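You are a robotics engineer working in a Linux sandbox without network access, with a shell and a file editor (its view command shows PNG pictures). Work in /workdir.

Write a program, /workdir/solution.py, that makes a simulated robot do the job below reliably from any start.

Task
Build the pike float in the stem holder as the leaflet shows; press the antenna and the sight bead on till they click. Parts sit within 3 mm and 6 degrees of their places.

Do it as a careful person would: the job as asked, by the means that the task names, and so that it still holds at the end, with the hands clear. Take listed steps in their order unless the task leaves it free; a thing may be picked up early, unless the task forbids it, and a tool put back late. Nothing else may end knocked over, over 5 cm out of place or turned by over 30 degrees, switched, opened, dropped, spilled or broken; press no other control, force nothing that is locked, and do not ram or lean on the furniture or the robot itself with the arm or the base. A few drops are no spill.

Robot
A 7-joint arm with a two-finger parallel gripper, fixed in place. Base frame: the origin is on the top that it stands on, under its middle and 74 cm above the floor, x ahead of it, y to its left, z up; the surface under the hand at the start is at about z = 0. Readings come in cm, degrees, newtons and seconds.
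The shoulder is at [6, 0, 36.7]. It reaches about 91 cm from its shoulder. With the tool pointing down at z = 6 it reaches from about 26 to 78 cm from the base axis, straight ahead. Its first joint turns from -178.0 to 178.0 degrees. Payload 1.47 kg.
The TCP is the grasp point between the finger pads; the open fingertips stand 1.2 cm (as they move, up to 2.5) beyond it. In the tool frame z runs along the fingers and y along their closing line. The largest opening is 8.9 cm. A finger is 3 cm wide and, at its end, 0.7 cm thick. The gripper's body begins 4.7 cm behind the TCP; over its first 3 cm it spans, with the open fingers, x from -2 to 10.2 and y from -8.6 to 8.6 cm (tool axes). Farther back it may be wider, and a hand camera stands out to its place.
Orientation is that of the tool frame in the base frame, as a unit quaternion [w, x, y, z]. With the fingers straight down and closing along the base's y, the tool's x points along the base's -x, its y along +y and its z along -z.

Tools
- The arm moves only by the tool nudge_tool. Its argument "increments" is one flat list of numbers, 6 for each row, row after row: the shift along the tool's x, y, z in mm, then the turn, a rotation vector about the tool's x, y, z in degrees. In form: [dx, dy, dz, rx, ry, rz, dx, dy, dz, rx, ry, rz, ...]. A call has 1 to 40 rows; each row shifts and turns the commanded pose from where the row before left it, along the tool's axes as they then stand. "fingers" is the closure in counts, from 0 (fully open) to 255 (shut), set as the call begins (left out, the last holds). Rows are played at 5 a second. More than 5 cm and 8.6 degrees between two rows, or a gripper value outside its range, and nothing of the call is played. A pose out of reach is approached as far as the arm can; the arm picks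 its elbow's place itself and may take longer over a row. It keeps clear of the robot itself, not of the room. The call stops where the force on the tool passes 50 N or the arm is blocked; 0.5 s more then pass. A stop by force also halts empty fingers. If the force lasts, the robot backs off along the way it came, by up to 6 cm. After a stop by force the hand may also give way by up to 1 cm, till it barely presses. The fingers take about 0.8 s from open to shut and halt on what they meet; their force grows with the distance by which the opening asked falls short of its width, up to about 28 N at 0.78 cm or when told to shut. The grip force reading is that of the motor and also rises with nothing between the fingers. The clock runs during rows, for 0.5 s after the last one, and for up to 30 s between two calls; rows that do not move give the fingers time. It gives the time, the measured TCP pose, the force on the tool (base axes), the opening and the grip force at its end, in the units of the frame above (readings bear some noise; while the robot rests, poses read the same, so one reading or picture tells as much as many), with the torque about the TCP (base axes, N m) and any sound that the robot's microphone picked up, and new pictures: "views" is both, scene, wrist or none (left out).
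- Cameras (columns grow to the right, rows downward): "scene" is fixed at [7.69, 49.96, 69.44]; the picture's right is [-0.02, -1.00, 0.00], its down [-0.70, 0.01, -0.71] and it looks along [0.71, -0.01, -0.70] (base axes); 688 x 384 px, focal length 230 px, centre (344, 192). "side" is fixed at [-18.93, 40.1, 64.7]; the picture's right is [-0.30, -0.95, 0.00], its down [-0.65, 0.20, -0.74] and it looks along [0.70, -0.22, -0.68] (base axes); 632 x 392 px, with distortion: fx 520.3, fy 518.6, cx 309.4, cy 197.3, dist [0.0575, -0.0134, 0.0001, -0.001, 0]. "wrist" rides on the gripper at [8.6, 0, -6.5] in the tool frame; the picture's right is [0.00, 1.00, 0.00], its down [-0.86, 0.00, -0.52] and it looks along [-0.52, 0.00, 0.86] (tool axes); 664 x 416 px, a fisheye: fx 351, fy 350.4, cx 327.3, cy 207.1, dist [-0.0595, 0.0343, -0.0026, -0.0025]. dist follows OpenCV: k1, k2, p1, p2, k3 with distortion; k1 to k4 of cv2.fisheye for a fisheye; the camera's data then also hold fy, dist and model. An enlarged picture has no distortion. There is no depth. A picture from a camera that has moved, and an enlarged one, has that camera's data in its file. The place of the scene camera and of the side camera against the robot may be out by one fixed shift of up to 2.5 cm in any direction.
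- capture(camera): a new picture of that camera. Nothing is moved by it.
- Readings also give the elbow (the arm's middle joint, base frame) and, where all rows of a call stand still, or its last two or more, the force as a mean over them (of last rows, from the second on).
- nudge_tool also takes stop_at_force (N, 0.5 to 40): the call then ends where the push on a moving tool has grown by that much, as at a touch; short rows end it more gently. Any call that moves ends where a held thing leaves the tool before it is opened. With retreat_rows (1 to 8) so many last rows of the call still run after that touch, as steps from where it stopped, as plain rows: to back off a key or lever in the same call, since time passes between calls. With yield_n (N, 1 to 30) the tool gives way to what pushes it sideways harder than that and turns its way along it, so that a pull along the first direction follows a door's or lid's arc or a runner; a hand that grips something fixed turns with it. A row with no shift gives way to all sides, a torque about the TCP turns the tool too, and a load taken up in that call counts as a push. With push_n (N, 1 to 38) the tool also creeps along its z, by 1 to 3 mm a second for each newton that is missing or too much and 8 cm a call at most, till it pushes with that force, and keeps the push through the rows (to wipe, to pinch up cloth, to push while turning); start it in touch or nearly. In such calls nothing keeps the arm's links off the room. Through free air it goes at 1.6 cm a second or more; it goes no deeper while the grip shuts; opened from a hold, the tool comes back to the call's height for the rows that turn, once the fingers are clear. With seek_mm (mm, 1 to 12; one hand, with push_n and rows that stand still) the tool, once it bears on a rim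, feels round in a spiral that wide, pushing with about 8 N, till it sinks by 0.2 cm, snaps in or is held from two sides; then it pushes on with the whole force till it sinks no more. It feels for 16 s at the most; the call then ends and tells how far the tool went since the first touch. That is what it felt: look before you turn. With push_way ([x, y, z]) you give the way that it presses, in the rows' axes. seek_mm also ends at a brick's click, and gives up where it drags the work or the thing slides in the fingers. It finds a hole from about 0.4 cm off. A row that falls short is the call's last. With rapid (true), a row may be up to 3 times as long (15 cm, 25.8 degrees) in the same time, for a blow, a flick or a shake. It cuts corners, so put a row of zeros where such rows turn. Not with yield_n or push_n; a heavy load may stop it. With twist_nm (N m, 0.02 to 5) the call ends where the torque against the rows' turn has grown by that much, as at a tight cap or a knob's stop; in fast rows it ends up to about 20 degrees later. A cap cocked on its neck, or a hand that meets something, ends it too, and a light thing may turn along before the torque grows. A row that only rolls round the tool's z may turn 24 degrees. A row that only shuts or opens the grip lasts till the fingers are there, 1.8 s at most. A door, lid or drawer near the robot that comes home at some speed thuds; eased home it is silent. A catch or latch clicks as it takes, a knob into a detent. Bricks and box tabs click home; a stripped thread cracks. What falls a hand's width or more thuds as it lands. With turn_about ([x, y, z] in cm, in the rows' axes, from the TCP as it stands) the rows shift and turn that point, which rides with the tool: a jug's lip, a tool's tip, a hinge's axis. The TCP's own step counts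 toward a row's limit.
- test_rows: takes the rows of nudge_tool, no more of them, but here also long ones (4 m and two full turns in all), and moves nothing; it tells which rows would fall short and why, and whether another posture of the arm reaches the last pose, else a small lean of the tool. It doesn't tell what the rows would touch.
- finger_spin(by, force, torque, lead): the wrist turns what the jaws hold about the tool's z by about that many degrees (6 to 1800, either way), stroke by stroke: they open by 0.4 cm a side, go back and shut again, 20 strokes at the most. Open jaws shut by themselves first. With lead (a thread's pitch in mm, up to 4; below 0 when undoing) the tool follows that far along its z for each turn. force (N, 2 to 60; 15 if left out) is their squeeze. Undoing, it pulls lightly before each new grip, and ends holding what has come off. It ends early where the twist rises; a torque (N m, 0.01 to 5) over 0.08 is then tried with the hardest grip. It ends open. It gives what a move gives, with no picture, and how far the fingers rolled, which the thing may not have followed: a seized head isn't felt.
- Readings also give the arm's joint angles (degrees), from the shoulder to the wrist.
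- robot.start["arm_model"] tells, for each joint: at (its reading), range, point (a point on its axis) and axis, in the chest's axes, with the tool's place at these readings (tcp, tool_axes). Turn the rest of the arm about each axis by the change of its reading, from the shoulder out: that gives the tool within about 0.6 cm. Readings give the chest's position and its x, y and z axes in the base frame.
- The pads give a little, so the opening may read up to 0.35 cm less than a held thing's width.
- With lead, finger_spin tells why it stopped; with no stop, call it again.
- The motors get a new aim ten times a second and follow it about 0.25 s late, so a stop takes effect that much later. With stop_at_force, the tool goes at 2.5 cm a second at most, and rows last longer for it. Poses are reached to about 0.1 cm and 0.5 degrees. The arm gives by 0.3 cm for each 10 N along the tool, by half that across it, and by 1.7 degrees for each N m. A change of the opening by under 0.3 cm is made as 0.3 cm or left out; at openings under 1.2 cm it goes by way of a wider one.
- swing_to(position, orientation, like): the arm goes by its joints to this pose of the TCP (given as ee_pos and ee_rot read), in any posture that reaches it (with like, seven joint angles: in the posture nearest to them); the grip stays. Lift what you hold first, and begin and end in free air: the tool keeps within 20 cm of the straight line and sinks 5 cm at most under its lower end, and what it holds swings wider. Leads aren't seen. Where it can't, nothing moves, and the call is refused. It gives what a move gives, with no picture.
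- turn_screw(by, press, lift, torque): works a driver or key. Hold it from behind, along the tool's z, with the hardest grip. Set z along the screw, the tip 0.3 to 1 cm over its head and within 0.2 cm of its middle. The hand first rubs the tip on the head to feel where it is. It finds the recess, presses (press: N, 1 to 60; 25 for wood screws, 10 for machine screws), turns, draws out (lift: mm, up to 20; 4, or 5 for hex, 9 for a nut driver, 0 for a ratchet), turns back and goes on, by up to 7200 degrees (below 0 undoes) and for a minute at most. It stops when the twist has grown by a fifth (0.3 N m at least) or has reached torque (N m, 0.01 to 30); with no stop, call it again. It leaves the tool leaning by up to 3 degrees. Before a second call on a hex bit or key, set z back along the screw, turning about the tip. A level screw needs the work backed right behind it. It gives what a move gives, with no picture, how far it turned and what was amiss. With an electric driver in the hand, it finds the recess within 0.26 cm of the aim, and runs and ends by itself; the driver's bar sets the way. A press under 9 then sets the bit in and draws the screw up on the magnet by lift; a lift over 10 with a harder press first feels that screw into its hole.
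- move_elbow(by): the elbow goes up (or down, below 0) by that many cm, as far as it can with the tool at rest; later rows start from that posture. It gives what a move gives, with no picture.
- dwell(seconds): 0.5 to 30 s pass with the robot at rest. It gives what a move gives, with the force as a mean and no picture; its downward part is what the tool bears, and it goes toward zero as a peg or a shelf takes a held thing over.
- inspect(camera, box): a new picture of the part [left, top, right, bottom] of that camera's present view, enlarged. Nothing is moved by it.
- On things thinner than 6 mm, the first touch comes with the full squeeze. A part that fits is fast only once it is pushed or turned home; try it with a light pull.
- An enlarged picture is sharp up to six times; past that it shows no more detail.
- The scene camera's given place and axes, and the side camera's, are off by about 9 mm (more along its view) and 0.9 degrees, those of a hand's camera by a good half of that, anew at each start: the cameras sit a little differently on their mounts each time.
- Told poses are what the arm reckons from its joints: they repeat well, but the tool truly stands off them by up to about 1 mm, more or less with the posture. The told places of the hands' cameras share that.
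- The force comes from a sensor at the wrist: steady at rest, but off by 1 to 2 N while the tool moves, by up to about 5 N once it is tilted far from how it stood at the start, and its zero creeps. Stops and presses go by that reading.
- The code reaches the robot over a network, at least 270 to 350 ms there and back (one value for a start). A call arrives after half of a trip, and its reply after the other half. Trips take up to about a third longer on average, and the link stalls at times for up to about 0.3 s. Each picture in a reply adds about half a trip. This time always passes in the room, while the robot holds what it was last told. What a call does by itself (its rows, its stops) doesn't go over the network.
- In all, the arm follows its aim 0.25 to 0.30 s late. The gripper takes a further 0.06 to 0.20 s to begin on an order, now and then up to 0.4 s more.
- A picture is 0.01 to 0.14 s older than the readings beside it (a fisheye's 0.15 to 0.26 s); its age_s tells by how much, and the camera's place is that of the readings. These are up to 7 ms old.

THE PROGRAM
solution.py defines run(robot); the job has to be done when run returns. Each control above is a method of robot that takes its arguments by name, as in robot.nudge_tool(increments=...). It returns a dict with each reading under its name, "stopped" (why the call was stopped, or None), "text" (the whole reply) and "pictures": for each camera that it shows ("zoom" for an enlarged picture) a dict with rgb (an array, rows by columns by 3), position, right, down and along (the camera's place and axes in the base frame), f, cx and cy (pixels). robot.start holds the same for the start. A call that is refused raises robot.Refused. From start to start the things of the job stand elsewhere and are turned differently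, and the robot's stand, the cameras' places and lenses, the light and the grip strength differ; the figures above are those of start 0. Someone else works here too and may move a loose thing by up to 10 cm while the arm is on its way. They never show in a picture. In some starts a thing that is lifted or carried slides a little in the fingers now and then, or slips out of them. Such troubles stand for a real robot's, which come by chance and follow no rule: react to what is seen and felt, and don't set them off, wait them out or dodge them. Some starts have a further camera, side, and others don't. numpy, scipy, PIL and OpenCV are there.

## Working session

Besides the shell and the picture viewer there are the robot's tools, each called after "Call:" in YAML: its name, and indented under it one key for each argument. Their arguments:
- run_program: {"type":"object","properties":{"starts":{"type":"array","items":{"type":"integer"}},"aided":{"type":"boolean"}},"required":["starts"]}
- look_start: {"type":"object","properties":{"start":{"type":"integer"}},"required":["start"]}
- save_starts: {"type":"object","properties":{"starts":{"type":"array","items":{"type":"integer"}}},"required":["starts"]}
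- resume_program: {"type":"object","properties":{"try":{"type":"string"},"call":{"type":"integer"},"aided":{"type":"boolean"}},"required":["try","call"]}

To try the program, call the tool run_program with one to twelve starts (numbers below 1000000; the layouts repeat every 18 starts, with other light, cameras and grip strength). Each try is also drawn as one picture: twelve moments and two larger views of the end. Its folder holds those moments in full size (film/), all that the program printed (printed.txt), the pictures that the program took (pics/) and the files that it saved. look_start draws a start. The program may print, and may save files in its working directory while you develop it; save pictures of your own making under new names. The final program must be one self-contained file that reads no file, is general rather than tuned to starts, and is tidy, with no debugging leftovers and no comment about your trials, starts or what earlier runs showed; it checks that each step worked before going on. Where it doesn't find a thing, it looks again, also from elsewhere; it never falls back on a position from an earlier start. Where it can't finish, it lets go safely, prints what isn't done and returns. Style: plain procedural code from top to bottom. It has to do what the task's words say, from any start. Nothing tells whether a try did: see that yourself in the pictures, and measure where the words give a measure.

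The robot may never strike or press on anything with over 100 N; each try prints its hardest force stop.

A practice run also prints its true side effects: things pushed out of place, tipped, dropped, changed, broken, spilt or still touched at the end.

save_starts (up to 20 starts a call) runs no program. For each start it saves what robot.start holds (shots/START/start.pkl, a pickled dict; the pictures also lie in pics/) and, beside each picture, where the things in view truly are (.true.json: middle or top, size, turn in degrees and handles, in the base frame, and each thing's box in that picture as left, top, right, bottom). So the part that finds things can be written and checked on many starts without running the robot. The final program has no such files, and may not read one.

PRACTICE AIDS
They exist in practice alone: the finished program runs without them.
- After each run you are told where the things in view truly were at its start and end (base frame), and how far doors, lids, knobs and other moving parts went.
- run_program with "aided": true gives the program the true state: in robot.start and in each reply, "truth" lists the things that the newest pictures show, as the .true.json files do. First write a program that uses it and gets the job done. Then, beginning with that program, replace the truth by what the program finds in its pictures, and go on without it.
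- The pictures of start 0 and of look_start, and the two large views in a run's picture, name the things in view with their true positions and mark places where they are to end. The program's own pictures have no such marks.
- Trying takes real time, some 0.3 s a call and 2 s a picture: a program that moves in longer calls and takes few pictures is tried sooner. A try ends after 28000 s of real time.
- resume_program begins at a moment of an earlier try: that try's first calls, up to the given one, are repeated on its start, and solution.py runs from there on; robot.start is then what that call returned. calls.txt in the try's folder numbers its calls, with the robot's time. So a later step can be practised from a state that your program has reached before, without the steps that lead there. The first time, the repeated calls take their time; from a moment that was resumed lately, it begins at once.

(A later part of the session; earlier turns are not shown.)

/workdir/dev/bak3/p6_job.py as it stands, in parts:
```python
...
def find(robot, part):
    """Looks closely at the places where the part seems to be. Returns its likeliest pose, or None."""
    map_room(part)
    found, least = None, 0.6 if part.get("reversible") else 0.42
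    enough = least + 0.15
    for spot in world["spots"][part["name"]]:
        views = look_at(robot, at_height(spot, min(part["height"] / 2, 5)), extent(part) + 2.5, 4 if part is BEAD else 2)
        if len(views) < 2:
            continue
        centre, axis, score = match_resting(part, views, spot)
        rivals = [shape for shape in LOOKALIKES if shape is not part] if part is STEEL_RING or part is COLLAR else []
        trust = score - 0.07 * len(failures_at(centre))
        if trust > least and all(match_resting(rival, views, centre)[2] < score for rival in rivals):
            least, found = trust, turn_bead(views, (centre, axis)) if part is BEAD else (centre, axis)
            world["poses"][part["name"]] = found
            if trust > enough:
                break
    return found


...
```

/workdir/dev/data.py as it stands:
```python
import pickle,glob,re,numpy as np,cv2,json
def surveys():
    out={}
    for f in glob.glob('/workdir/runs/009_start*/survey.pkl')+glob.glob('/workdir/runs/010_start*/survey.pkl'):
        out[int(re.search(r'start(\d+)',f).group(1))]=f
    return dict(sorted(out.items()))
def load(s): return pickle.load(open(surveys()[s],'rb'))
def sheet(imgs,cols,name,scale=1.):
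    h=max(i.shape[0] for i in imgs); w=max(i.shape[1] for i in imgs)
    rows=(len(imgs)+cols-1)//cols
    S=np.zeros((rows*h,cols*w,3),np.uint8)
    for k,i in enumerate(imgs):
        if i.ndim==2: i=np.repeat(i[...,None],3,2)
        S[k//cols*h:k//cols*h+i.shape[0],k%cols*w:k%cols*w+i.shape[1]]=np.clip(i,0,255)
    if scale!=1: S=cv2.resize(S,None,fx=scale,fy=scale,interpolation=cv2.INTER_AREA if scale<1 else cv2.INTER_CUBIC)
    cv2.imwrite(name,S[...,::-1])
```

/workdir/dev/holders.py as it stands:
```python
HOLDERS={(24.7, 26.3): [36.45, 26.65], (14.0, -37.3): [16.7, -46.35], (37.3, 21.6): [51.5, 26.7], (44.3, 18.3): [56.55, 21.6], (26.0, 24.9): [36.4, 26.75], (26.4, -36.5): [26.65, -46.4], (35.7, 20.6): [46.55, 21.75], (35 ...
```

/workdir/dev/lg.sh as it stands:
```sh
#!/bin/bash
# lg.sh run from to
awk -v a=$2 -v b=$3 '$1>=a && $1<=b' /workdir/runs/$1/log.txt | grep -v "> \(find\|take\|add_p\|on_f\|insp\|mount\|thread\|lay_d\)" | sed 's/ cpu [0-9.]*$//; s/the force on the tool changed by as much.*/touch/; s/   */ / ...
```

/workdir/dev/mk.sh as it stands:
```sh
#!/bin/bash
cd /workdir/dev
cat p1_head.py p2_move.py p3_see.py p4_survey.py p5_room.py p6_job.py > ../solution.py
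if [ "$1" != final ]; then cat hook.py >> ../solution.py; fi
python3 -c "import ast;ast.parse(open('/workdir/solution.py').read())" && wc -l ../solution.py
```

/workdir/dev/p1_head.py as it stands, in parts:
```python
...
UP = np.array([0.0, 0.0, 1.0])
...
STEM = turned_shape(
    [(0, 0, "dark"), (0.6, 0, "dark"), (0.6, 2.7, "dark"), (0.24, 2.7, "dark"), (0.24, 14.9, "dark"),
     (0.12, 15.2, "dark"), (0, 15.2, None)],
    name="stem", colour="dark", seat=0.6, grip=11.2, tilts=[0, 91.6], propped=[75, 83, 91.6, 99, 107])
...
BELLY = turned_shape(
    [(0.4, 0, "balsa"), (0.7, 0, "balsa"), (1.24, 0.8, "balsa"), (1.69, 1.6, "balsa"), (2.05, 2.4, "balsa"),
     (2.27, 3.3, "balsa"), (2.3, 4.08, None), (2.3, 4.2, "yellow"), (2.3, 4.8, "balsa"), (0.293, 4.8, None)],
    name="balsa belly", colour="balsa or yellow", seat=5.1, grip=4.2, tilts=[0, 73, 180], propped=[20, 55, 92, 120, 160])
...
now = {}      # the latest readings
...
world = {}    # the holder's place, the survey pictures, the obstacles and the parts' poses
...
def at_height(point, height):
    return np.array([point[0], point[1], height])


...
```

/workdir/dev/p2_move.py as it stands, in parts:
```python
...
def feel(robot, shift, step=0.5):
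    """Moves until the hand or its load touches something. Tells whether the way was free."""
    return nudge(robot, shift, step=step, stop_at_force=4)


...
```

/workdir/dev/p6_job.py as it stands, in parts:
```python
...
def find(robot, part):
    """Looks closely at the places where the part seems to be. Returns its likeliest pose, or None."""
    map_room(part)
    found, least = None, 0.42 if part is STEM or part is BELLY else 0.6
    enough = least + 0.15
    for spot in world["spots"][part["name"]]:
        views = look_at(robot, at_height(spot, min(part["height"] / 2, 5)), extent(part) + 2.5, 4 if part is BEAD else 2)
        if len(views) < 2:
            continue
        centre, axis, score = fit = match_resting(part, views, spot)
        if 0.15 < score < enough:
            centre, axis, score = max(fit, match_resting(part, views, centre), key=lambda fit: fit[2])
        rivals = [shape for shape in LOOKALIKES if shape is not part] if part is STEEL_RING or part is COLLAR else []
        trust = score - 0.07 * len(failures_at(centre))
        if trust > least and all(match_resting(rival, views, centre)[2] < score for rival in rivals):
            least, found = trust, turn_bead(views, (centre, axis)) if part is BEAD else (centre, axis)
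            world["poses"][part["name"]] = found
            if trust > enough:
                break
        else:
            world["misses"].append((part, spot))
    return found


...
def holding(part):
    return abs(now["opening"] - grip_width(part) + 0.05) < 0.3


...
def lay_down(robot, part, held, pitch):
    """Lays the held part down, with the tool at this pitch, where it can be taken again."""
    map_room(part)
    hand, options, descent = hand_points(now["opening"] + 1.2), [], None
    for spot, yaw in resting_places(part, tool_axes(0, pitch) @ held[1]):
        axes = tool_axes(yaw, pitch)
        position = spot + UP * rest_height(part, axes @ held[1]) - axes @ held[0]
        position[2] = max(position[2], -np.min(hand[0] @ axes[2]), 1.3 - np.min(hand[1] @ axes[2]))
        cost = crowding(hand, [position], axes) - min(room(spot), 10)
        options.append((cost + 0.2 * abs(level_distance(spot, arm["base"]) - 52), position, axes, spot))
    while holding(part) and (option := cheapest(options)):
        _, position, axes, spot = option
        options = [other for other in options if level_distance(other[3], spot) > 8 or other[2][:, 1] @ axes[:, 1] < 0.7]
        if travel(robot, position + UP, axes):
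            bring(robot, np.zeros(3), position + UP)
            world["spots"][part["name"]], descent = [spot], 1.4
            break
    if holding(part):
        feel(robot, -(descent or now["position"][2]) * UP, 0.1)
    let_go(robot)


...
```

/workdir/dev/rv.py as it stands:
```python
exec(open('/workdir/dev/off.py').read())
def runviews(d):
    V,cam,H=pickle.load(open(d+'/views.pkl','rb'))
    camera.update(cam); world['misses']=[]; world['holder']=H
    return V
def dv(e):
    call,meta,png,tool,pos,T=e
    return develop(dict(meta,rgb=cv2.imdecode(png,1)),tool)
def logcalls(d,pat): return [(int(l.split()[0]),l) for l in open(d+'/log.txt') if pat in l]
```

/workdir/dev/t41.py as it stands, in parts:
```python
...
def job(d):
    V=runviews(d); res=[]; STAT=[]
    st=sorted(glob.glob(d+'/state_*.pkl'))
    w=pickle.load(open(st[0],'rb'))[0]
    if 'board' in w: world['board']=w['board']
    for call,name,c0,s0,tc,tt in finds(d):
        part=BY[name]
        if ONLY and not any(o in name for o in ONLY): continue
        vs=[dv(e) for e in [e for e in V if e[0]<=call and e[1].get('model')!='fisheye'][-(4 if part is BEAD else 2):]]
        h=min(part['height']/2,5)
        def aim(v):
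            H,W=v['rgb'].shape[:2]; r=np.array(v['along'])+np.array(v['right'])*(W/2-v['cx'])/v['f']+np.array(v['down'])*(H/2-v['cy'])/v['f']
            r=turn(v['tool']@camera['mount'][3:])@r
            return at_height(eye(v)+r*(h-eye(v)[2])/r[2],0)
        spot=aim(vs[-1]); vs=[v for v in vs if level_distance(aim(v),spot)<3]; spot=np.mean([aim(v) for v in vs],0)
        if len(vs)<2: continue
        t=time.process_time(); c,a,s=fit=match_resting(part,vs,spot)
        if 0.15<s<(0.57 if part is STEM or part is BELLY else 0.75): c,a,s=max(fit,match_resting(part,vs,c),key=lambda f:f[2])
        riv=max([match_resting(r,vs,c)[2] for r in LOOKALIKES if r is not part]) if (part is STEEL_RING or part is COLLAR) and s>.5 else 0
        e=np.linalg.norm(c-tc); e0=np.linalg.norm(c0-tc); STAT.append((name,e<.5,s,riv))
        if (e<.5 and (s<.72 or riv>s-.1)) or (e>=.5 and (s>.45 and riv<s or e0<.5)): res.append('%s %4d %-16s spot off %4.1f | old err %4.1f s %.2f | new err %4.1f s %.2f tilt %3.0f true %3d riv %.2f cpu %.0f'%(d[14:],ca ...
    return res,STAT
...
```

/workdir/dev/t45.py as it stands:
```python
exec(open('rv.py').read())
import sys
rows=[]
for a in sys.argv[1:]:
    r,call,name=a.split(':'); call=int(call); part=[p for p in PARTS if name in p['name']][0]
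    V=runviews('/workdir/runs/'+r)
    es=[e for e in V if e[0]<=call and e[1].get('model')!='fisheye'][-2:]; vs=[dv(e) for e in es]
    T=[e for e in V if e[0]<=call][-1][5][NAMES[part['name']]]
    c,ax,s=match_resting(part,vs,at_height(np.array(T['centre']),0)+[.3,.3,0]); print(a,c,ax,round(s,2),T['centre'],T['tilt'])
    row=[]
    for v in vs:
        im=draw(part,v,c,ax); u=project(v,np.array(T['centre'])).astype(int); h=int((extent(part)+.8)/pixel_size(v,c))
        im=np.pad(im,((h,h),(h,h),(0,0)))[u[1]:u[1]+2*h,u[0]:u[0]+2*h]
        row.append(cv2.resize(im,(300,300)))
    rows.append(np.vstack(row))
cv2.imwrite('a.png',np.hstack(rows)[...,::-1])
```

View /workdir/dev/a.png

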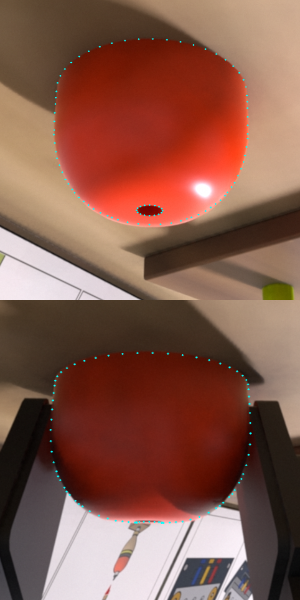

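```bash
cd /workdir/dev; ./lg.sh 025_start5 591 601 200; python3 t45.py 025_start5:635:crown 025_start5:663:crown; ./lg.sh 025_start0 455 500 170 | grep -v " - "
```

```text
 591 1402.7 - nudge [40.42, -45.58, 6.99] F [0.1, -1.1, -0.1] op 4.56 
 591 1402.7 < take ([0.63 0. 1.29], [-0.56 0. -0.83]) TRUE [40.6, -45.3, 5.5] tilt 0
 591 1402.7 inhand err [-0.07 -0.02 0.13] tilt 0 est 0
 592 1405.0 - nudge [40.43, -45.53, 28.87] F [0.4, -1.0, -0.1] op 4.56 
 593 1409.9 - swing [38.57, -29.5, 29.03] F [0.2, -1.0, 0.0] op 4.56 
 594 1412.7 - nudge [38.54, -29.5, 29.08] F [0.2, -0.7, 0.1] op 4.43 
 595 1423.0 - nudge [38.61, -29.48, 5.9] F [0.0, -1.0, 1.1] op 4.43 STOP stopped in row 38: touch
 596 1424.4 - nudge [38.61, -29.61, 5.88] F [-0.2, -0.7, 1.8] op 4.43 STOP stopped in row 3: touch
 597 1425.8 - nudge [38.52, -29.49, 5.89] F [-0.2, -0.7, 0.4] op 5.65 
 598 1427.9 - nudge [39.14, -31.98, 7.32] F [0.2, -0.9, 0.1] op 5.65 
 599 1429.9 - nudge [39.24, -32.07, 29.03] F [0.1, -1.3, -0.1] op 5.65 
 600 1431.3 - nudge [39.25, -32.08, 29.03] F [0.0, -0.8, 0.5] op 8.84 
 600 1431.3 < lay_down None TRUE [38.5, -28.3, 1.9] tilt 121
 601 1434.5 - nudge [39.29, -32.06, 29.13] F [0.2, -0.9, 0.3] op 8.84 
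025_start5:635:crown [ 38.43 -28.3    2.04] [ 0.15 -0.85 -0.5 ] 0.56 [38.5, -28.3, 1.9] 121
025_start5:663:crown [ 38.46 -28.3    2.04] [ 0.15 -0.85 -0.5 ] 0.53 [38.5, -28.3, 1.9] 121
 460 1075.3 < lay_down None TRUE [22.3, 41.0, 1.8] tilt 151
 468 1086.2 < match orange crown ([41.38 11.93 2.1 ], [ 0.15 0.95 -0.25], 0.00) TRUE [22.3, 41.0, 1.8] tilt 151
 468 1086.2 < find None TRUE [22.3, 41.0, 1.8] tilt 151
 475 1104.1 < match orange crown ([36.51 26.68 12.16], [ 0. -0. 1.], 0.00) TRUE [22.3, 41.0, 1.8] tilt 151
 475 1104.1 < on_float None TRUE [22.3, 41.0, 1.8] tilt 151
 475 1104.1 > survey_again orange crown 2
 497 1142.3 < match orange crown ([22.51 40.77 1.92], [ 0.57 -0.78 -0.25], 0.83) TRUE [22.3, 41.0, 1.8] tilt 151
 497 1142.3 < match orange crown ([22.52 40.77 1.91], [ 0.57 -0.78 -0.27], 0.85) TRUE [22.3, 41.0, 1.8] tilt 151
 497 1142.3 < match white collar ([35.56 20.03 0.5 ], [0. 0. 1.], 1.00) TRUE [35.6, 20.1, 0.5] tilt 0
 497 1142.3 < match lime antenna ([28.29 41.94 3.5 ], [ 0. -0. 1.], 0.85) TRUE [28.3, 41.9, 3.8] tilt 0
 497 1142.3 < match lime antenna ([27.76 43.18 1.61], [ 0.35 -0.85 0.39], 0.64) TRUE [28.3, 41.9, 3.8] tilt 0
 497 1142.3 < match red sight bead ([40.98 18.46 0.51], [ 0. -0. 1.], 0.93) TRUE [40.9, 18.5, 1.0] tilt 0
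 497 1142.3 < map_bench (view, view, view, view, view, view) None 
 497 1142.3 spots orange crown ([22.41 41.02]) ([22.51 40.77 2.16], [ 0.57 -0.78 -0.25]) TRUE [22.3, 41.0, 1.8] tilt 151
 497 1142.3 spots white collar ([35.41 20.02], [40.91 26.52]) ([35.56 20.03 0.5 ], [0. 0. 1.]) TRUE [35.6, 20.1, 0.5] tilt 0
 497 1142.3 spots lime antenna ([28.41 41.77]) ([28.29 41.94 3.5 ], [ 0. -0. 1.]) TRUE [28.3, 41.9, 3.8] tilt 0
 497 1142.3 spots red sight bead ([40.91 18.52]) ([40.98 18.46 1.01], [ 0. -0. 1.]) TRUE [40.9, 18.5, 1.0] tilt 0
 497 1142.3 < survey_again None TRUE [22.3, 41.0, 1.8] tilt 151
```

View /workdir/dev/a.png

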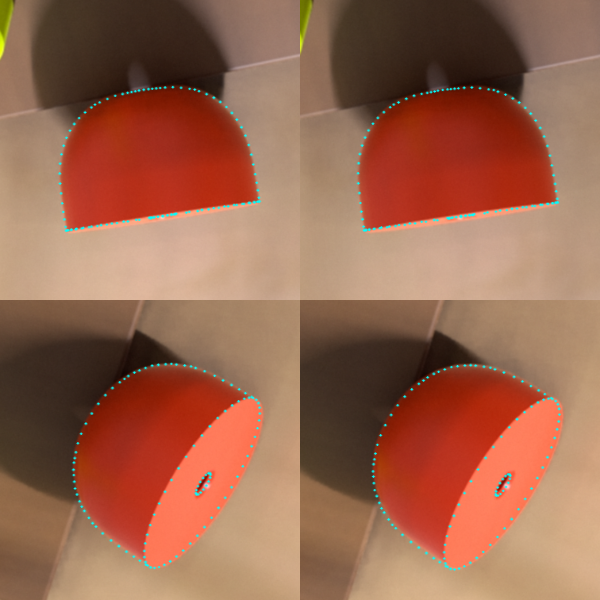

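```bash
cd /workdir/dev; python3 - <<'E'
s=open('p6_job.py').read()
s=s.replace('found, least = None, 0.42 if part is STEM or part is BELLY else 0.6','found, least = None, 0.6 if part.get("reversible") else 0.42')
s=s.replace('''            world["spots"][part["name"]], descent = [spot], 1.4
            break
    if holding(part):
        feel(robot, -(descent or now["position"][2]) * UP, 0.1)
''','''            descent = 1.4
            break
    if holding(part):
        feel(robot, -(descent or now["position"][2]) * UP, 0.1)
        world["spots"][part["name"]] = [at_height(now["position"] + now["axes"] @ held[0], 0)]
''')
open('p6_job.py','w').write(s)
E
sed -i 's/(0.57 if part is STEM or part is BELLY else 0.75)/(0.75 if part.get("reversible") else 0.57)/' t41.py
timeout 570 python3 t41.py 025 crown,antenna,bead 2>&1 | tail -12; ./mk.sh
```

```text
025_start0  884 red sight bead   spot off  0.8 | old err  0.1 s 0.92 | new err  0.1 s 0.52 tilt   0 true   0 riv 0.00 cpu 1
025_start0  914 red sight bead   spot off  1.1 | old err  0.3 s 0.79 | new err  0.3 s 0.42 tilt   0 true 107 riv 0.00 cpu 1
025_start0  949 red sight bead   spot off  0.6 | old err  0.1 s 0.91 | new err  0.1 s 0.42 tilt   0 true   0 riv 0.00 cpu 1
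025_start5  635 orange crown     spot off  0.3 | old err  0.1 s 0.65 | new err  0.2 s 0.56 tilt 120 true 121 riv 0.00 cpu 7
025_start5  663 orange crown     spot off  0.5 | old err  0.1 s 0.63 | new err  0.1 s 0.53 tilt 120 true 121 riv 0.00 cpu 7
025_start5  691 orange crown     spot off  0.3 | old err  0.1 s 0.61 | new err  0.1 s 0.52 tilt 120 true 121 riv 0.00 cpu 7
025_start6  693 lime antenna     spot off  2.3 | old err  0.9 s 0.45 | new err  0.8 s 0.59 tilt  89 true  90 riv 0.00 cpu 1
lime antenna true 4 [0.92 0.92 0.94 0.95] median 0.93 false 1 [0.59]
orange crown true 19 [0.47 0.49 0.52 0.52] median 0.56 false 0 []
red sight bead true 13 [0.23 0.36 0.41 0.41] median 0.46 false 8 [0.13 0.13 0.14 0.16]
1340 ../solution.py
```

Call:
run_program:
  starts: [25,45,50,34,35,20]
  aided: true

```text
start 25: the program ran to its end; ended at 1267 s after 604 calls; force stops 0; side effects: none; picture: runs/026_start25/film.png
truly, at the start (base frame, cm): float stem middle [35.3, 17.2, 8.6], turned 6.0 degrees; small steel ring middle [44.8, 17.3, 0.5], turned -82.0 degrees; large brass ring middle [63.9, 21.1, 0.5], turned -107.0 degrees; balsa belly middle [59.1, 34.8, 2.4], turned 175.0 degrees; black band middle [46.4, 10.3, 0.5], turned -6.0 degrees; orange crown middle [55.7, 16.6, 1.5], turned -7.0 degrees; white collar middle [44.7, 39.5, 0.5], turned 137.0 degrees; lime antenna middle [33.6, 33.1, 3.8], turned 6.0 degrees; red sight bead middle [58.9, 29.2, 1.0], turned 20.0 degrees; thumb nut middle [18.5, 30.7, 0.8], turned 0.0 degrees; thumb nut middle [24.8, 30.7, 0.8], turned 0.0 degrees; steel spacer middle [19.0, 23.2, 0.5], turned 0.0 degrees; steel spacer middle [24.5, 23.2, 0.5], turned 0.0 degrees; mould top middle [4.0, 38.7,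 0.8], turned 0.0 degrees; peg board middle [34.4, 25.4, 1.7], turned 6.0 degrees; sinker mould leaflet middle [4.0, 58.1, 13.3], turned 0.0 degrees
truly, at the end (base frame, cm): float stem middle [46.5, 26.7, 8.2], turned 7.0 degrees; small steel ring middle [46.5, 26.7, 3.7], turned -27.0 degrees; large brass ring middle [46.5, 26.7, 4.6], turned -142.0 degrees; balsa belly middle [46.5, 26.7, 7.5], turned 175.0 degrees; black band middle [46.5, 26.7, 10.3], turned 16.0 degrees; orange crown middle [46.5, 26.7, 12.3], turned -2.0 degrees; white collar middle [46.5, 26.7, 14.3], turned 122.0 degrees; lime antenna middle [46.5, 26.7, 17.7], turned -153.0 degrees; red sight bead middle [46.5, 26.7, 20.7], turned 27.0 degrees; peg board middle [34.4, 25.4, 1.7], turned 6.0 degrees; steel spacer middle [24.5, 23.2, 0.5], turned 0.0 degrees; thumb nut middle [24.8, 30.7, 0.8], turned 0.0 degrees; steel spacer middle [19.0, 23.2, 0.5], turned 0.0 degrees; thumb nut middle [18.5, 30.7, 0.8], turned 0.0 degrees; pike float leaflet middle [46.5, 58.1, 13.3], turned 0.0 degrees
145 take failed large brass ring
397 mount failed lime antenna
439 mount failed lime antenna
built 9 calls 604 clock 1265.9 cpu 104

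start 45: the program ran to its end; ended at 1466 s after 466 calls; force stops 0; side effects: none; picture: runs/026_start45/film.png
truly, at the start (base frame, cm): float stem middle [44.0, 22.2, 8.6], turned 0.0 degrees; small steel ring middle [59.4, 20.4, 0.5], turned -27.0 degrees; large brass ring middle [70.0, 31.5, 0.5], turned 71.0 degrees; balsa belly middle [54.0, 42.2, 2.4], turned 169.0 degrees; black band middle [53.1, 14.0, 0.5], turned 58.0 degrees; orange crown middle [82.9, 32.2, 1.5], turned 175.0 degrees; white collar middle [59.6, 14.2, 0.5], turned -24.0 degrees; lime antenna middle [44.0, 38.2, 3.8], turned 0.0 degrees; red sight bead middle [73.9, 38.1, 1.0], turned -11.0 degrees; sinker mould leaflet middle [14.0, 58.1, 13.3], turned 0.0 degrees; mould top middle [14.0, 38.7, 0.8], turned 0.0 degrees; thumb nut middle [28.5, 30.7, 0.8], turned 0.0 degrees; thumb nut middle [34.8, 30.7, 0.8], turned 0.0 degrees; steel spacer middle [29.0, 23.2, 0.5], turned 0.0 degrees; steel spacer middle [34.5, 23.2, 0.5], turned 0.0 degrees; peg board middle [44.0, 30.4, 1.7], turned 0.0 degrees
truly, at the end (base frame, cm): float stem middle [56.5, 26.7, 8.2], turned 14.0 degrees; small steel ring middle [56.5, 26.7, 3.8], turned 36.0 degrees; large brass ring middle [56.5, 26.7, 4.7], turned 62.0 degrees; balsa belly middle [56.5, 26.7, 7.5], turned -113.0 degrees; black band middle [56.5, 26.7, 10.4], turned 72.0 degrees; orange crown middle [82.9, 32.2, 1.5], turned 175.0 degrees; white collar middle [59.6, 14.2, 0.5], turned -24.0 degrees; lime antenna middle [44.0, 38.2, 3.8], turned 0.0 degrees; red sight bead middle [73.9, 38.1, 1.0], turned -11.0 degrees; peg board middle [44.0, 30.4, 1.7], turned 0.0 degrees
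Not put on: orange crown, white collar, lime antenna, red sight bead
built 5 calls 466 clock 1465.3 cpu 590

start 50: the program ran to its end; ended at 1004 s after 507 calls; force stops 0; side effects: none; picture: runs/026_start50/film.png
truly, at the start (base frame, cm): float stem middle [32.0, 22.9, 8.6], turned 0.0 degrees; small steel ring middle [42.7, 32.0, 0.5], turned -21.0 degrees; large brass ring middle [44.4, 11.1, 0.5], turned 172.0 degrees; balsa belly middle [59.9, 31.4, 3.3], turned -109.0 degrees; black band middle [60.8, 31.4, 0.5], turned -16.0 degrees; orange crown middle [56.0, 11.2, 1.5], turned 91.0 degrees; white collar middle [63.1, 12.5, 0.5], turned -28.0 degrees; lime antenna middle [32.1, 38.9, 3.8], turned 0.0 degrees; red sight bead middle [73.4, 34.2, 1.0], turned -169.0 degrees; stock red and navy float middle [64.8, -33.3, 30.2], turned 31.0 degrees; stock red and navy float middle [64.9, -35.3, 31.2], turned -68.0 degrees; stock red and navy float middle [65.8, -35.0, 30.2], turned -154.0 degrees; blue-lidded stock jar middle [65.7, -35.0, 37.1], turned 180.0 degrees
truly, at the end (base frame, cm): float stem middle [46.5, 26.7, 8.2], turned -9.0 degrees; small steel ring middle [46.6, 26.7, 3.7], turned -92.0 degrees; large brass ring middle [46.5, 26.7, 4.6], turned 172.0 degrees; balsa belly middle [46.5, 26.7, 7.5], turned -118.0 degrees; black band middle [46.5, 26.7, 10.3], turned -11.0 degrees; orange crown middle [46.5, 26.7, 12.3], turned 106.0 degrees; white collar middle [46.5, 26.7, 14.3], turned -11.0 degrees; lime antenna middle [46.5, 26.7, 17.7], turned -37.0 degrees; red sight bead middle [46.5, 26.7, 20.7], turned 139.0 degrees; peg board middle [32.1, 31.2, 1.7], turned 0.0 degrees; pike float leaflet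 middle [46.5, 58.1, 13.3], turned 0.0 degrees; thumb nut middle [24.8, 30.7, 0.8], turned 0.0 degrees; steel spacer middle [24.5, 23.2, 0.5], turned 0.0 degrees; thumb nut middle [18.5, 30.7, 0.8], turned 0.0 degrees; steel spacer middle [19.0, 23.2, 0.5], turned 0.0 degrees
built 9 calls 507 clock 1002.7 cpu 76

start 34: the program ran to its end; ended at 932 s after 460 calls; force stops 0; side effects: none; picture: runs/026_start34/film.png
truly, at the start (base frame, cm): float stem middle [38.0, 15.8, 8.6], turned -1.0 degrees; small steel ring middle [61.8, 26.2, 0.5], turned 116.0 degrees; large brass ring middle [46.9, 27.0, 0.5], turned -126.0 degrees; balsa belly middle [53.0, 11.2, 2.4], turned -16.0 degrees; black band middle [69.3, 27.9, 0.5], turned 89.0 degrees; orange crown middle [52.8, 31.0, 1.5], turned 8.0 degrees; white collar middle [34.1, 40.0, 0.5], turned 20.0 degrees; lime antenna middle [38.3, 31.8, 3.8], turned -1.0 degrees; red sight bead middle [69.7, 9.5, 1.0], turned -96.0 degrees; peg board middle [38.2, 24.0, 1.7], turned -1.0 degrees; steel spacer middle [29.5, 18.2, 0.5], turned 0.0 degrees; steel spacer middle [24.0, 18.2, 0.5], turned 0.0 degrees; thumb nut middle [29.8, 25.7, 0.8], turned 0.0 degrees; thumb nut middle [23.5, 25.7, 0.8], turned 0.0 degrees
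truly, at the end (base frame, cm): float stem middle [51.5, 21.7, 8.2], turned 2.0 degrees; small steel ring middle [51.5, 21.7, 3.7], turned 88.0 degrees; large brass ring middle [51.5, 21.7, 4.6], turned -72.0 degrees; balsa belly middle [51.5, 21.7, 7.5], turned -6.0 degrees; black band middle [51.5, 21.7, 10.3], turned 91.0 degrees; orange crown middle [51.5, 21.8, 12.3], turned -47.0 degrees; white collar middle [51.5, 21.7, 14.3], turned 135.0 degrees; lime antenna middle [51.5, 21.7, 17.7], turned 23.0 degrees; red sight bead middle [51.5, 21.7, 20.7], turned -79.0 degrees; peg board middle [38.2, 24.0, 1.7], turned -1.0 degrees; pike float leaflet middle [52.3, 52.9, 13.3], turned 1.0 degrees; steel spacer middle [29.5, 18.2, 0.5], turned 0.0 degrees; thumb nut middle [29.8, 25.7, 0.8], turned 0.0 degrees
built 9 calls 460 clock 930.6 cpu 68

start 35: the program ran to its end; ended at 1057 s after 496 calls; force stops 0; side effects: none; picture: runs/026_start35/film.png
truly, at the start (base frame, cm): float stem middle [28.5, 22.1, 8.6], turned 2.0 degrees; small steel ring middle [42.1, 16.8, 0.5], turned -57.0 degrees; large brass ring middle [43.5, 41.4, 0.5], turned 35.0 degrees; balsa belly middle [47.4, 13.9, 2.4], turned 175.0 degrees; black band middle [38.8, 6.3, 0.5], turned -118.0 degrees; orange crown middle [56.3, 18.1, 1.5], turned -82.0 degrees; white collar middle [50.2, 45.5, 0.5], turned -77.0 degrees; lime antenna middle [27.8, 38.1, 3.8], turned 2.0 degrees; red sight bead middle [48.3, 34.8, 1.0], turned 63.0 degrees; peg board middle [28.1, 30.3, 1.7], turned 2.0 degrees; steel spacer middle [19.5, 23.2, 0.5], turned 0.0 degrees; thumb nut middle [19.8, 30.7, 0.8], turned 0.0 degrees
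truly, at the end (base frame, cm): float stem middle [41.5, 26.7, 8.2], turned -3.0 degrees; small steel ring middle [41.5, 26.7, 3.7], turned 11.0 degrees; large brass ring middle [41.5, 26.7, 4.6], turned 163.0 degrees; balsa belly middle [41.6, 26.6, 7.5], turned -168.0 degrees; black band middle [41.6, 26.6, 10.3], turned -94.0 degrees; orange crown middle [41.6, 26.6, 12.3], turned -65.0 degrees; white collar middle [41.6, 26.6, 14.3], turned 45.0 degrees; lime antenna middle [41.5, 26.7, 17.7], turned 17.0 degrees; red sight bead middle [41.5, 26.7, 20.7], turned 138.0 degrees; pike float leaflet middle [41.5, 58.1, 13.3], turned 0.0 degrees; peg board middle [28.1, 30.3, 1.7], turned 2.0 degrees; thumb nut middle [19.8, 30.7, 0.8], turned 0.0 degrees; steel spacer middle [19.5, 23.2, 0.5], turned 0.0 degrees; thumb nut middle [13.5, 30.7, 0.8], turned 0.0 degrees; steel spacer middle [14.0, 23.2, 0.5], turned 0.0 degrees
143 take failed large brass ring
built 9 calls 496 clock 1055.2 cpu 96

start 20: the program ran to its end; ended at 898 s after 462 calls; force stops 0; side effects: none; picture: runs/026_start20/film.png
truly, at the start (base frame, cm): float stem middle [37.3, 21.6, 8.6], turned -8.0 degrees; small steel ring middle [57.2, 34.7, 0.5], turned 171.0 degrees; large brass ring middle [63.9, 36.8, 0.5], turned 157.0 degrees; balsa belly middle [40.7, 31.9, 3.4], turned 26.0 degrees; black band middle [57.9, 16.8, 0.5], turned 111.0 degrees; orange crown middle [44.3, 9.4, 1.5], turned 20.0 degrees; white collar middle [48.3, 42.5, 0.5], turned -158.0 degrees; lime antenna middle [39.5, 37.4, 3.8], turned -8.0 degrees; red sight bead middle [75.3, 22.3, 1.0], turned 166.0 degrees; steel spacer middle [29.5, 23.2, 0.5], turned 0.0 degrees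; steel spacer middle [24.0, 23.2, 0.5], turned 0.0 degrees; peg board middle [38.4, 29.7, 1.7], turned -8.0 degrees; thumb nut middle [29.8, 30.7, 0.8], turned 0.0 degrees; thumb nut middle [23.5, 30.7, 0.8], turned 0.0 degrees
truly, at the end (base frame, cm): float stem middle [51.5, 26.7, 8.2], turned -12.0 degrees; small steel ring middle [51.5, 26.7, 3.7], turned -168.0 degrees; large brass ring middle [51.5, 26.7, 4.6], turned 150.0 degrees; balsa belly middle [51.5, 26.7, 7.5], turned 6.0 degrees; black band middle [51.5, 26.7, 10.3], turned 128.0 degrees; orange crown middle [51.5, 26.7, 12.3], turned 38.0 degrees; white collar middle [51.5, 26.7, 14.3], turned -43.0 degrees; lime antenna middle [51.5, 26.7, 17.7], turned 26.0 degrees; red sight bead middle [51.5, 26.7, 20.7], turned 178.0 degrees; peg board middle [38.4, 29.7, 1.7], turned -8.0 degrees; pike float leaflet middle [54.2, 57.8, 13.3], turned 1.0 degrees; thumb nut middle [29.8, 30.7, 0.8], turned 0.0 degrees; steel spacer middle [29.5, 23.2, 0.5], turned 0.0 degrees
built 9 calls 462 clock 896.7 cpu 72
```

```bash
cd /workdir/dev; grep -E "plan_grasp|< find" ../runs/026_start45/log.txt | grep crown | head -6 | cut -c1-200; grep -E "< find " ../runs/026_start45/log.txt | tail -3 | cut -c1-200; echo; ./lg.sh 026_start25 372 400 190
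```

```text
 248  531.7   < plan_grasp orange crown None TRUE [82.9, 32.2, 1.5] tilt 0 cpu 29.3
 270  612.6   < plan_grasp orange crown None TRUE [82.9, 32.2, 1.5] tilt 0 cpu 29.8
 284  679.4   < plan_grasp orange crown None TRUE [82.9, 32.2, 1.5] tilt 0 cpu 30.2
 298  749.9   < plan_grasp orange crown None TRUE [82.9, 32.2, 1.5] tilt 0 cpu 28.2
 312  817.2   < plan_grasp orange crown None TRUE [82.9, 32.2, 1.5] tilt 0 cpu 27.9
 334  896.4   < plan_grasp orange crown None TRUE [82.9, 32.2, 1.5] tilt 0 cpu 27.8
 430 1319.1   < find  ([83.13 32.18  1.55], [-0.  0.  1.]) TRUE [82.9, 32.2, 1.5] tilt 0 cpu 2.1
 444 1385.2   < find  ([83.16 32.19  1.51], [-0.  0.  1.]) TRUE [82.9, 32.2, 1.5] tilt 0 cpu 2.0
 466 1465.3   < find  ([83.15 32.19  1.49], [-0. -0.  1.]) TRUE [82.9, 32.2, 1.5] tilt 0 cpu 2.0

 372 792.6 - nudge [46.36, 26.66, 28.96] F [0.4, -0.7, 0.2] op 2.59 
 373 794.5 - nudge [46.36, 26.66, 28.95] F [0.5, -0.6, 0.3] op 8.87 
 373 794.5 < mount True TRUE [46.5, 26.7, 14.3] tilt 0
 374 799.3 - swing [36.75, 24.12, 28.89] F [0.5, -0.5, 0.6] op 8.87 
 377 807.2 - swing [43.78, 17.02, 28.95] F [0.4, -0.5, 0.6] op 8.87 
 379 807.2 < match white collar ([46.42 26.72 14.3 ], [-0. 0. 1.], 0.89) TRUE [46.5, 26.7, 14.3] tilt 0
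 379 807.2 < on_float ([46.42 26.72 14.3 ], [-0. 0. 1.]) TRUE [46.5, 26.7, 14.3] tilt 0
 379 807.2 < add_part True TRUE [46.5, 26.7, 14.3] tilt 0
 380 810.5 - swing [38.55, 24.39, 28.92] F [0.5, -1.0, 0.5] op 8.87 
 383 814.1 - swing [43.54, 33.08, 28.9] F [0.2, -0.9, 0.6] op 8.87 
 385 814.1 < match lime antenna ([33.49 33.11 3.81], [0. 0. 1.], 0.96) TRUE [33.6, 33.1, 3.8] tilt 0
 385 814.1 < find ([33.49 33.11 3.81], [0. 0. 1.]) TRUE [33.6, 33.1, 3.8] tilt 0
 385 814.1 < plan_grasp lime antenna (0.08, [33.49 33.11 5.95], R(yaw -160 pitch -0.0), 2.60, ([-0. 0. 2.13], [ 0. -0. -1.]), False) TRUE [33.6, 33.1, 3.8] tilt 0
 386 818.3 - nudge [43.53, 33.06, 28.9] F [0.2, -0.9, 0.4] op 2.59 
 387 820.5 - swing [33.55, 33.13, 29.01] F [0.3, -0.9, 0.4] op 2.59 
 388 828.8 - nudge [33.52, 33.14, 12.82] F [0.5, -0.8, 0.6] op 2.59 
 389 828.8 < match lime antenna ([33.47 33.14 3.81], [0. 0. 1.], 0.94) TRUE [33.6, 33.1, 3.8] tilt 0
 390 832.8 - nudge [33.5, 33.12, 6.98] F [0.4, -0.6, 0.6] op 2.59 
 391 835.1 - nudge [33.48, 33.14, 5.92] F [0.5, -0.7, 0.6] op 2.59 
 392 836.6 - nudge [33.48, 33.15, 5.93] F [0.4, -0.7, 0.6] op 1.21 
 393 836.6 < match lime antenna ([33.47 33.18 3.81], [0. 0. 1.], 0.62) TRUE [33.6, 33.1, 3.8] tilt 1
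 394 839.7 - nudge [33.46, 33.14, 9.92] F [0.3, -0.7, 0.4] op 1.21 
 394 839.7 < take ([ 0. -0. 2.12], [ 0. -0. -1.]) TRUE [33.5, 33.1, 7.8] tilt 1
 394 839.7 inhand err [0.02 0.05 0. ] tilt 1 est 0
 394 839.7 < plan_mount lime antenna R(yaw -147 pitch -0.0) TRUE [33.5, 33.1, 7.8] tilt 1
 395 842.2 - nudge [33.42, 33.1, 29.03] F [0.4, -0.8, 0.4] op 1.21 
 396 843.8 - swing [41.18, 27.16, 29.08] F [4.8, -6.4, 0.7] op 0.0 STOP the held thing left the tool; the commanded pose is now the measured one ['heard: thud']
 397 845.9 - nudge [38.16, 29.63, 29.09] F [0.6, -0.7, 0.5] op 0.0 
 397 845.9 < mount False TRUE [57.2, 34.4, 0.6] tilt 90
 398 847.2 - nudge [38.15, 29.62, 29.08] F [0.7, -0.8, 0.4] op 1.21 
 399 849.3 - nudge [38.19, 29.65, 32.12] F [0.5, -0.8, 0.4] op 1.21 
 400 851.2 - nudge [38.19, 29.67, 32.1] F [0.5, -0.8, 0.4] op 8.84 
 400 851.2 > survey_again lime antenna 1
```

```bash
cd /workdir/dev; ./lg.sh 025_start0 872 886 150; cat off.py | head -40
```

```text
 872 1979.0 - nudge [57.54, 10.52, 3.55] F [3.2, 5.8, 0.6] op 2.28 
 873 1982.5 - nudge [57.54, 10.5, 2.56] F [2.6, 5.7, 1.7] op 2.28 STOP stopped in row 13: touch
 874 1984.0 - nudge [57.54, 10.5, 2.56] F [3.0, 5.6, 0.7] op 3.52 
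 875 1986.0 - nudge [57.5, 13.09, 4.03] F [2.7, 5.8, 0.8] op 3.52 
 876 1988.3 - nudge [57.51, 13.19, 29.06] F [2.6, 6.2, 0.4] op 3.52 
 877 1990.0 - nudge [57.54, 13.18, 29.03] F [2.7, 5.9, 1.0] op 8.84 
 877 1990.0 < lay_down None TRUE [57.0, 7.7, 1.0] tilt 0
 878 1993.1 - nudge [57.59, 13.25, 29.03] F [0.1, 1.3, 0.8] op 8.84 
 879 1997.5 - swing [57.57, 18.62, 29.0] F [-0.1, 0.9, 0.1] op 8.84 
 882 2001.6 - swing [47.55, 8.63, 29.01] F [0.2, 0.8, 0.1] op 8.84 
 884 2001.6 < match red sight bead ([57.07 7.68 0.99], [ 0. -0. 1.], 0.92) TRUE [57.0, 7.7, 1.0] tilt 0
 884 2001.6 < find ([57.07 7.68 1.01], [ 0. -0. 1.]) TRUE [57.0, 7.7, 1.0] tilt 0
 884 2001.6 < plan_grasp red sight bead (11.80, [57.28 7.91 3.12], R(yaw -133 pitch 34.0), 3.68, ([0.92 0. 1.92], [-0.56 0. -0.83]), False) TRUE [57.0
 885 2005.0 - nudge [47.57, 8.65, 29.01] F [0.2, 0.8, 0.1] op 3.76 
 886 2008.8 - swing [59.94, 10.71, 29.0] F [2.2, 2.7, 0.4] op 3.72 
from data import *
exec(''.join(open(f'/workdir/dev/{f}.py').read() for f in ('p1_head','p2_move','p3_see','p4_survey','p5_room','p6_job')))
import time
np.set_printoptions(suppress=True,linewidth=200,precision=2)
from holders import HOLDERS
NAMES=dict(zip([p['name'] for p in PARTS],['float stem']+[p['name'] for p in PARTS[1:]]))
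def closes(s):
    out,T,H=pickle.load(open(glob.glob(f'/workdir/runs/011_start{s}/close.pkl')[0],'rb'))
    camera.update(mount=np.zeros(6),bench=None)
    for tag,v,P in out: develop(v,v['tool'])
    return out,T,H
def draw(part,v,c,a,im=None):
    im=v['rgb'].copy() if im is None else im; P,n=outline(part,a,eye(v)-c)
    for u in project(v,c+P): cv2.circle(im,tuple(int(x*16) for x in u),16,(0,255,255),-1,cv2.LINE_AA,4)
    return im
DBG=[]
def old(s):
    v,T,H=load(s); H=np.array(HOLDERS[tuple(T['float stem']['centre'][:2])])
    camera.update(mount=np.zeros(6),bench=None)
    vs=[develop(pic,R) for pic,p,R,_ in v]
    return vs,T,H
def dist(sp,c): return ' '.join('%.0f:%.2f'%(d,x) for d,x in zip(np.linalg.norm(sp[:3,:2]-c[:2],axis=1),DBG))
```

```bash
cd /workdir; ls -d runs/*start9 runs/*start27 runs/*start45; python3 - <<'E'
import json,glob,numpy as np
for s in list(range(18))+[45]:
    fs=glob.glob(f'/workdir/shots/{s}/**/*.true.json',recursive=True)
    T={}
    for f in fs:
        d=json.load(open(f)); d=d if isinstance(d,list) else d.get('things',d)
        for t in d: T[t['name']]=t
    names=['float stem','small steel ring','large brass ring','balsa belly','black band','orange crown','white collar','lime antenna','red sight bead']
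    print(s,' '.join('%s %.0f'%(n.split()[-1] if 'ring' not in n else n.split()[1],np.hypot(*T[n]['centre'][:2])) for n in names if n in T))
E
grep -E "plan_grasp" runs/026_start45/log.txt | head -6 | cut -c1-170;  grep -E "plan_grasp" runs/026_start20/log.txt runs/026_start50/log.txt | grep bead | cut -c1-200
```

```text
runs/009_start9
runs/011_start27
runs/013_start9
runs/014_start9
runs/015_start9
runs/016_start9
runs/026_start45
0 stem 36 steel 63 brass 71 belly 31 band 56 crown 40 collar 41 antenna 51 bead 45
1 stem 40 steel 63 brass 70 belly 29 band 42 crown 55 collar 30 antenna 48 bead 65
2 stem 43 steel 67 brass 74 belly 52 band 60 crown 45 collar 64 antenna 54 bead 79
3 stem 48 steel 67 brass 77 belly 42 band 81 crown 59 collar 73 antenna 56 bead 67
4 stem 36 steel 55 brass 52 belly 48 band 44 crown 58 collar 40 antenna 49 bead 68
5 stem 45 steel 78 brass 40 belly 51 band 74 crown 61 collar 27 antenna 53 bead 60
6 stem 41 steel 71 brass 65 belly 61 band 81 crown 59 collar 62 antenna 51 bead 43
7 stem 39 steel 48 brass 67 belly 69 band 48 crown 58 collar 60 antenna 47 bead 66
8 stem 33 steel 49 brass 47 belly 61 band 61 crown 58 collar 48 antenna 47 bead 32
9 stem 49 steel 63 brass 77 belly 69 band 55 crown 89 collar 61 antenna 58 bead 83
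10 stem 37 steel 36 brass 44 belly 65 band 60 crown 67 collar 39 antenna 48 bead 44
11 stem 35 steel 57 brass 64 belly 51 band 33 crown 56 collar 51 antenna 46 bead 71
12 stem 41 steel 61 brass 68 belly 47 band 75 crown 61 collar 60 antenna 53 bead 47
13 stem 35 steel 75 brass 57 belly 70 band 70 crown 52 collar 63 antenna 43 bead 36
14 stem 39 steel 53 brass 46 belly 68 band 68 crown 57 collar 64 antenna 50 bead 81
15 stem 30 steel 30 brass 51 belly 50 band 61 crown 53 collar 40 antenna 43 bead 71
16 stem 41 steel 67 brass 54 belly 54 band 75 crown 61 collar 53 antenna 50 bead 70
17 stem 36 steel 45 brass 60 belly 49 band 39 crown 59 collar 68 antenna 47 bead 60
45 stem 49 steel 63 brass 77 belly 69 band 55 crown 89 collar 61 antenna 58 bead 83
  44   99.5   < plan_grasp stem (0.04, [44.1  22.2  13.38], R(yaw -155 pitch -0.0), 1.88, ([0.01 0.   4.89], [-0. -0. -1.]), False) TRUE [44.0, 22.2, 8.6] tilt 0 cpu 0.5
  88  174.0   < plan_grasp small steel ring (1.39, [59.53 20.45  2.72], R(yaw -218 pitch -0.0), 2.87, ([0.   0.   2.21], [-0.  0. -1.]), False) TRUE [59.4, 20.4, 0.5] til
 134  271.9   < plan_grasp large brass ring (0.97, [70.18 31.54  2.97], R(yaw -154 pitch -12.0), 3.50, ([-0.6  -0.    2.45], [ 0.21 -0.   -0.98]), False) TRUE [70.0, 31.5
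 172  358.7   < plan_grasp balsa belly (0.19, [54.13 42.21  5.39], R(yaw -225 pitch -0.0), 6.00, ([ 0.   -0.    2.99], [-0.  0. -1.]), False) TRUE [54.0, 42.2, 2.4] tilt 
 211  443.3   < plan_grasp black band (0.01, [53.22 14.01  2.56], R(yaw -167 pitch -0.0), 6.00, ([0.   0.   2.11], [-0. -0. -1.]), False) TRUE [53.1, 14.0, 0.5] tilt 0 cp
 248  531.7   < plan_grasp orange crown None TRUE [82.9, 32.2, 1.5] tilt 0 cpu 29.3
runs/026_start20/log.txt: 396  779.2   < plan_grasp red sight bead (0.96, [75.58 22.29  2.97], R(yaw -162 pitch -12.0), 3.68, ([-0.57  0.    1.89], [ 0.21  0.   -0.98]), False) TRUE [75.3, 22.3, 1.0] 
runs/026_start50/log.txt: 450  885.5   < plan_grasp red sight bead (1.92, [73.55 34.23  3.1 ], R(yaw -154 pitch -24.0), 3.68, ([-0.94 -0.    1.87], [ 0.41 -0.   -0.91]), False) TRUE [73.4, 34.2, 1.0] 
```

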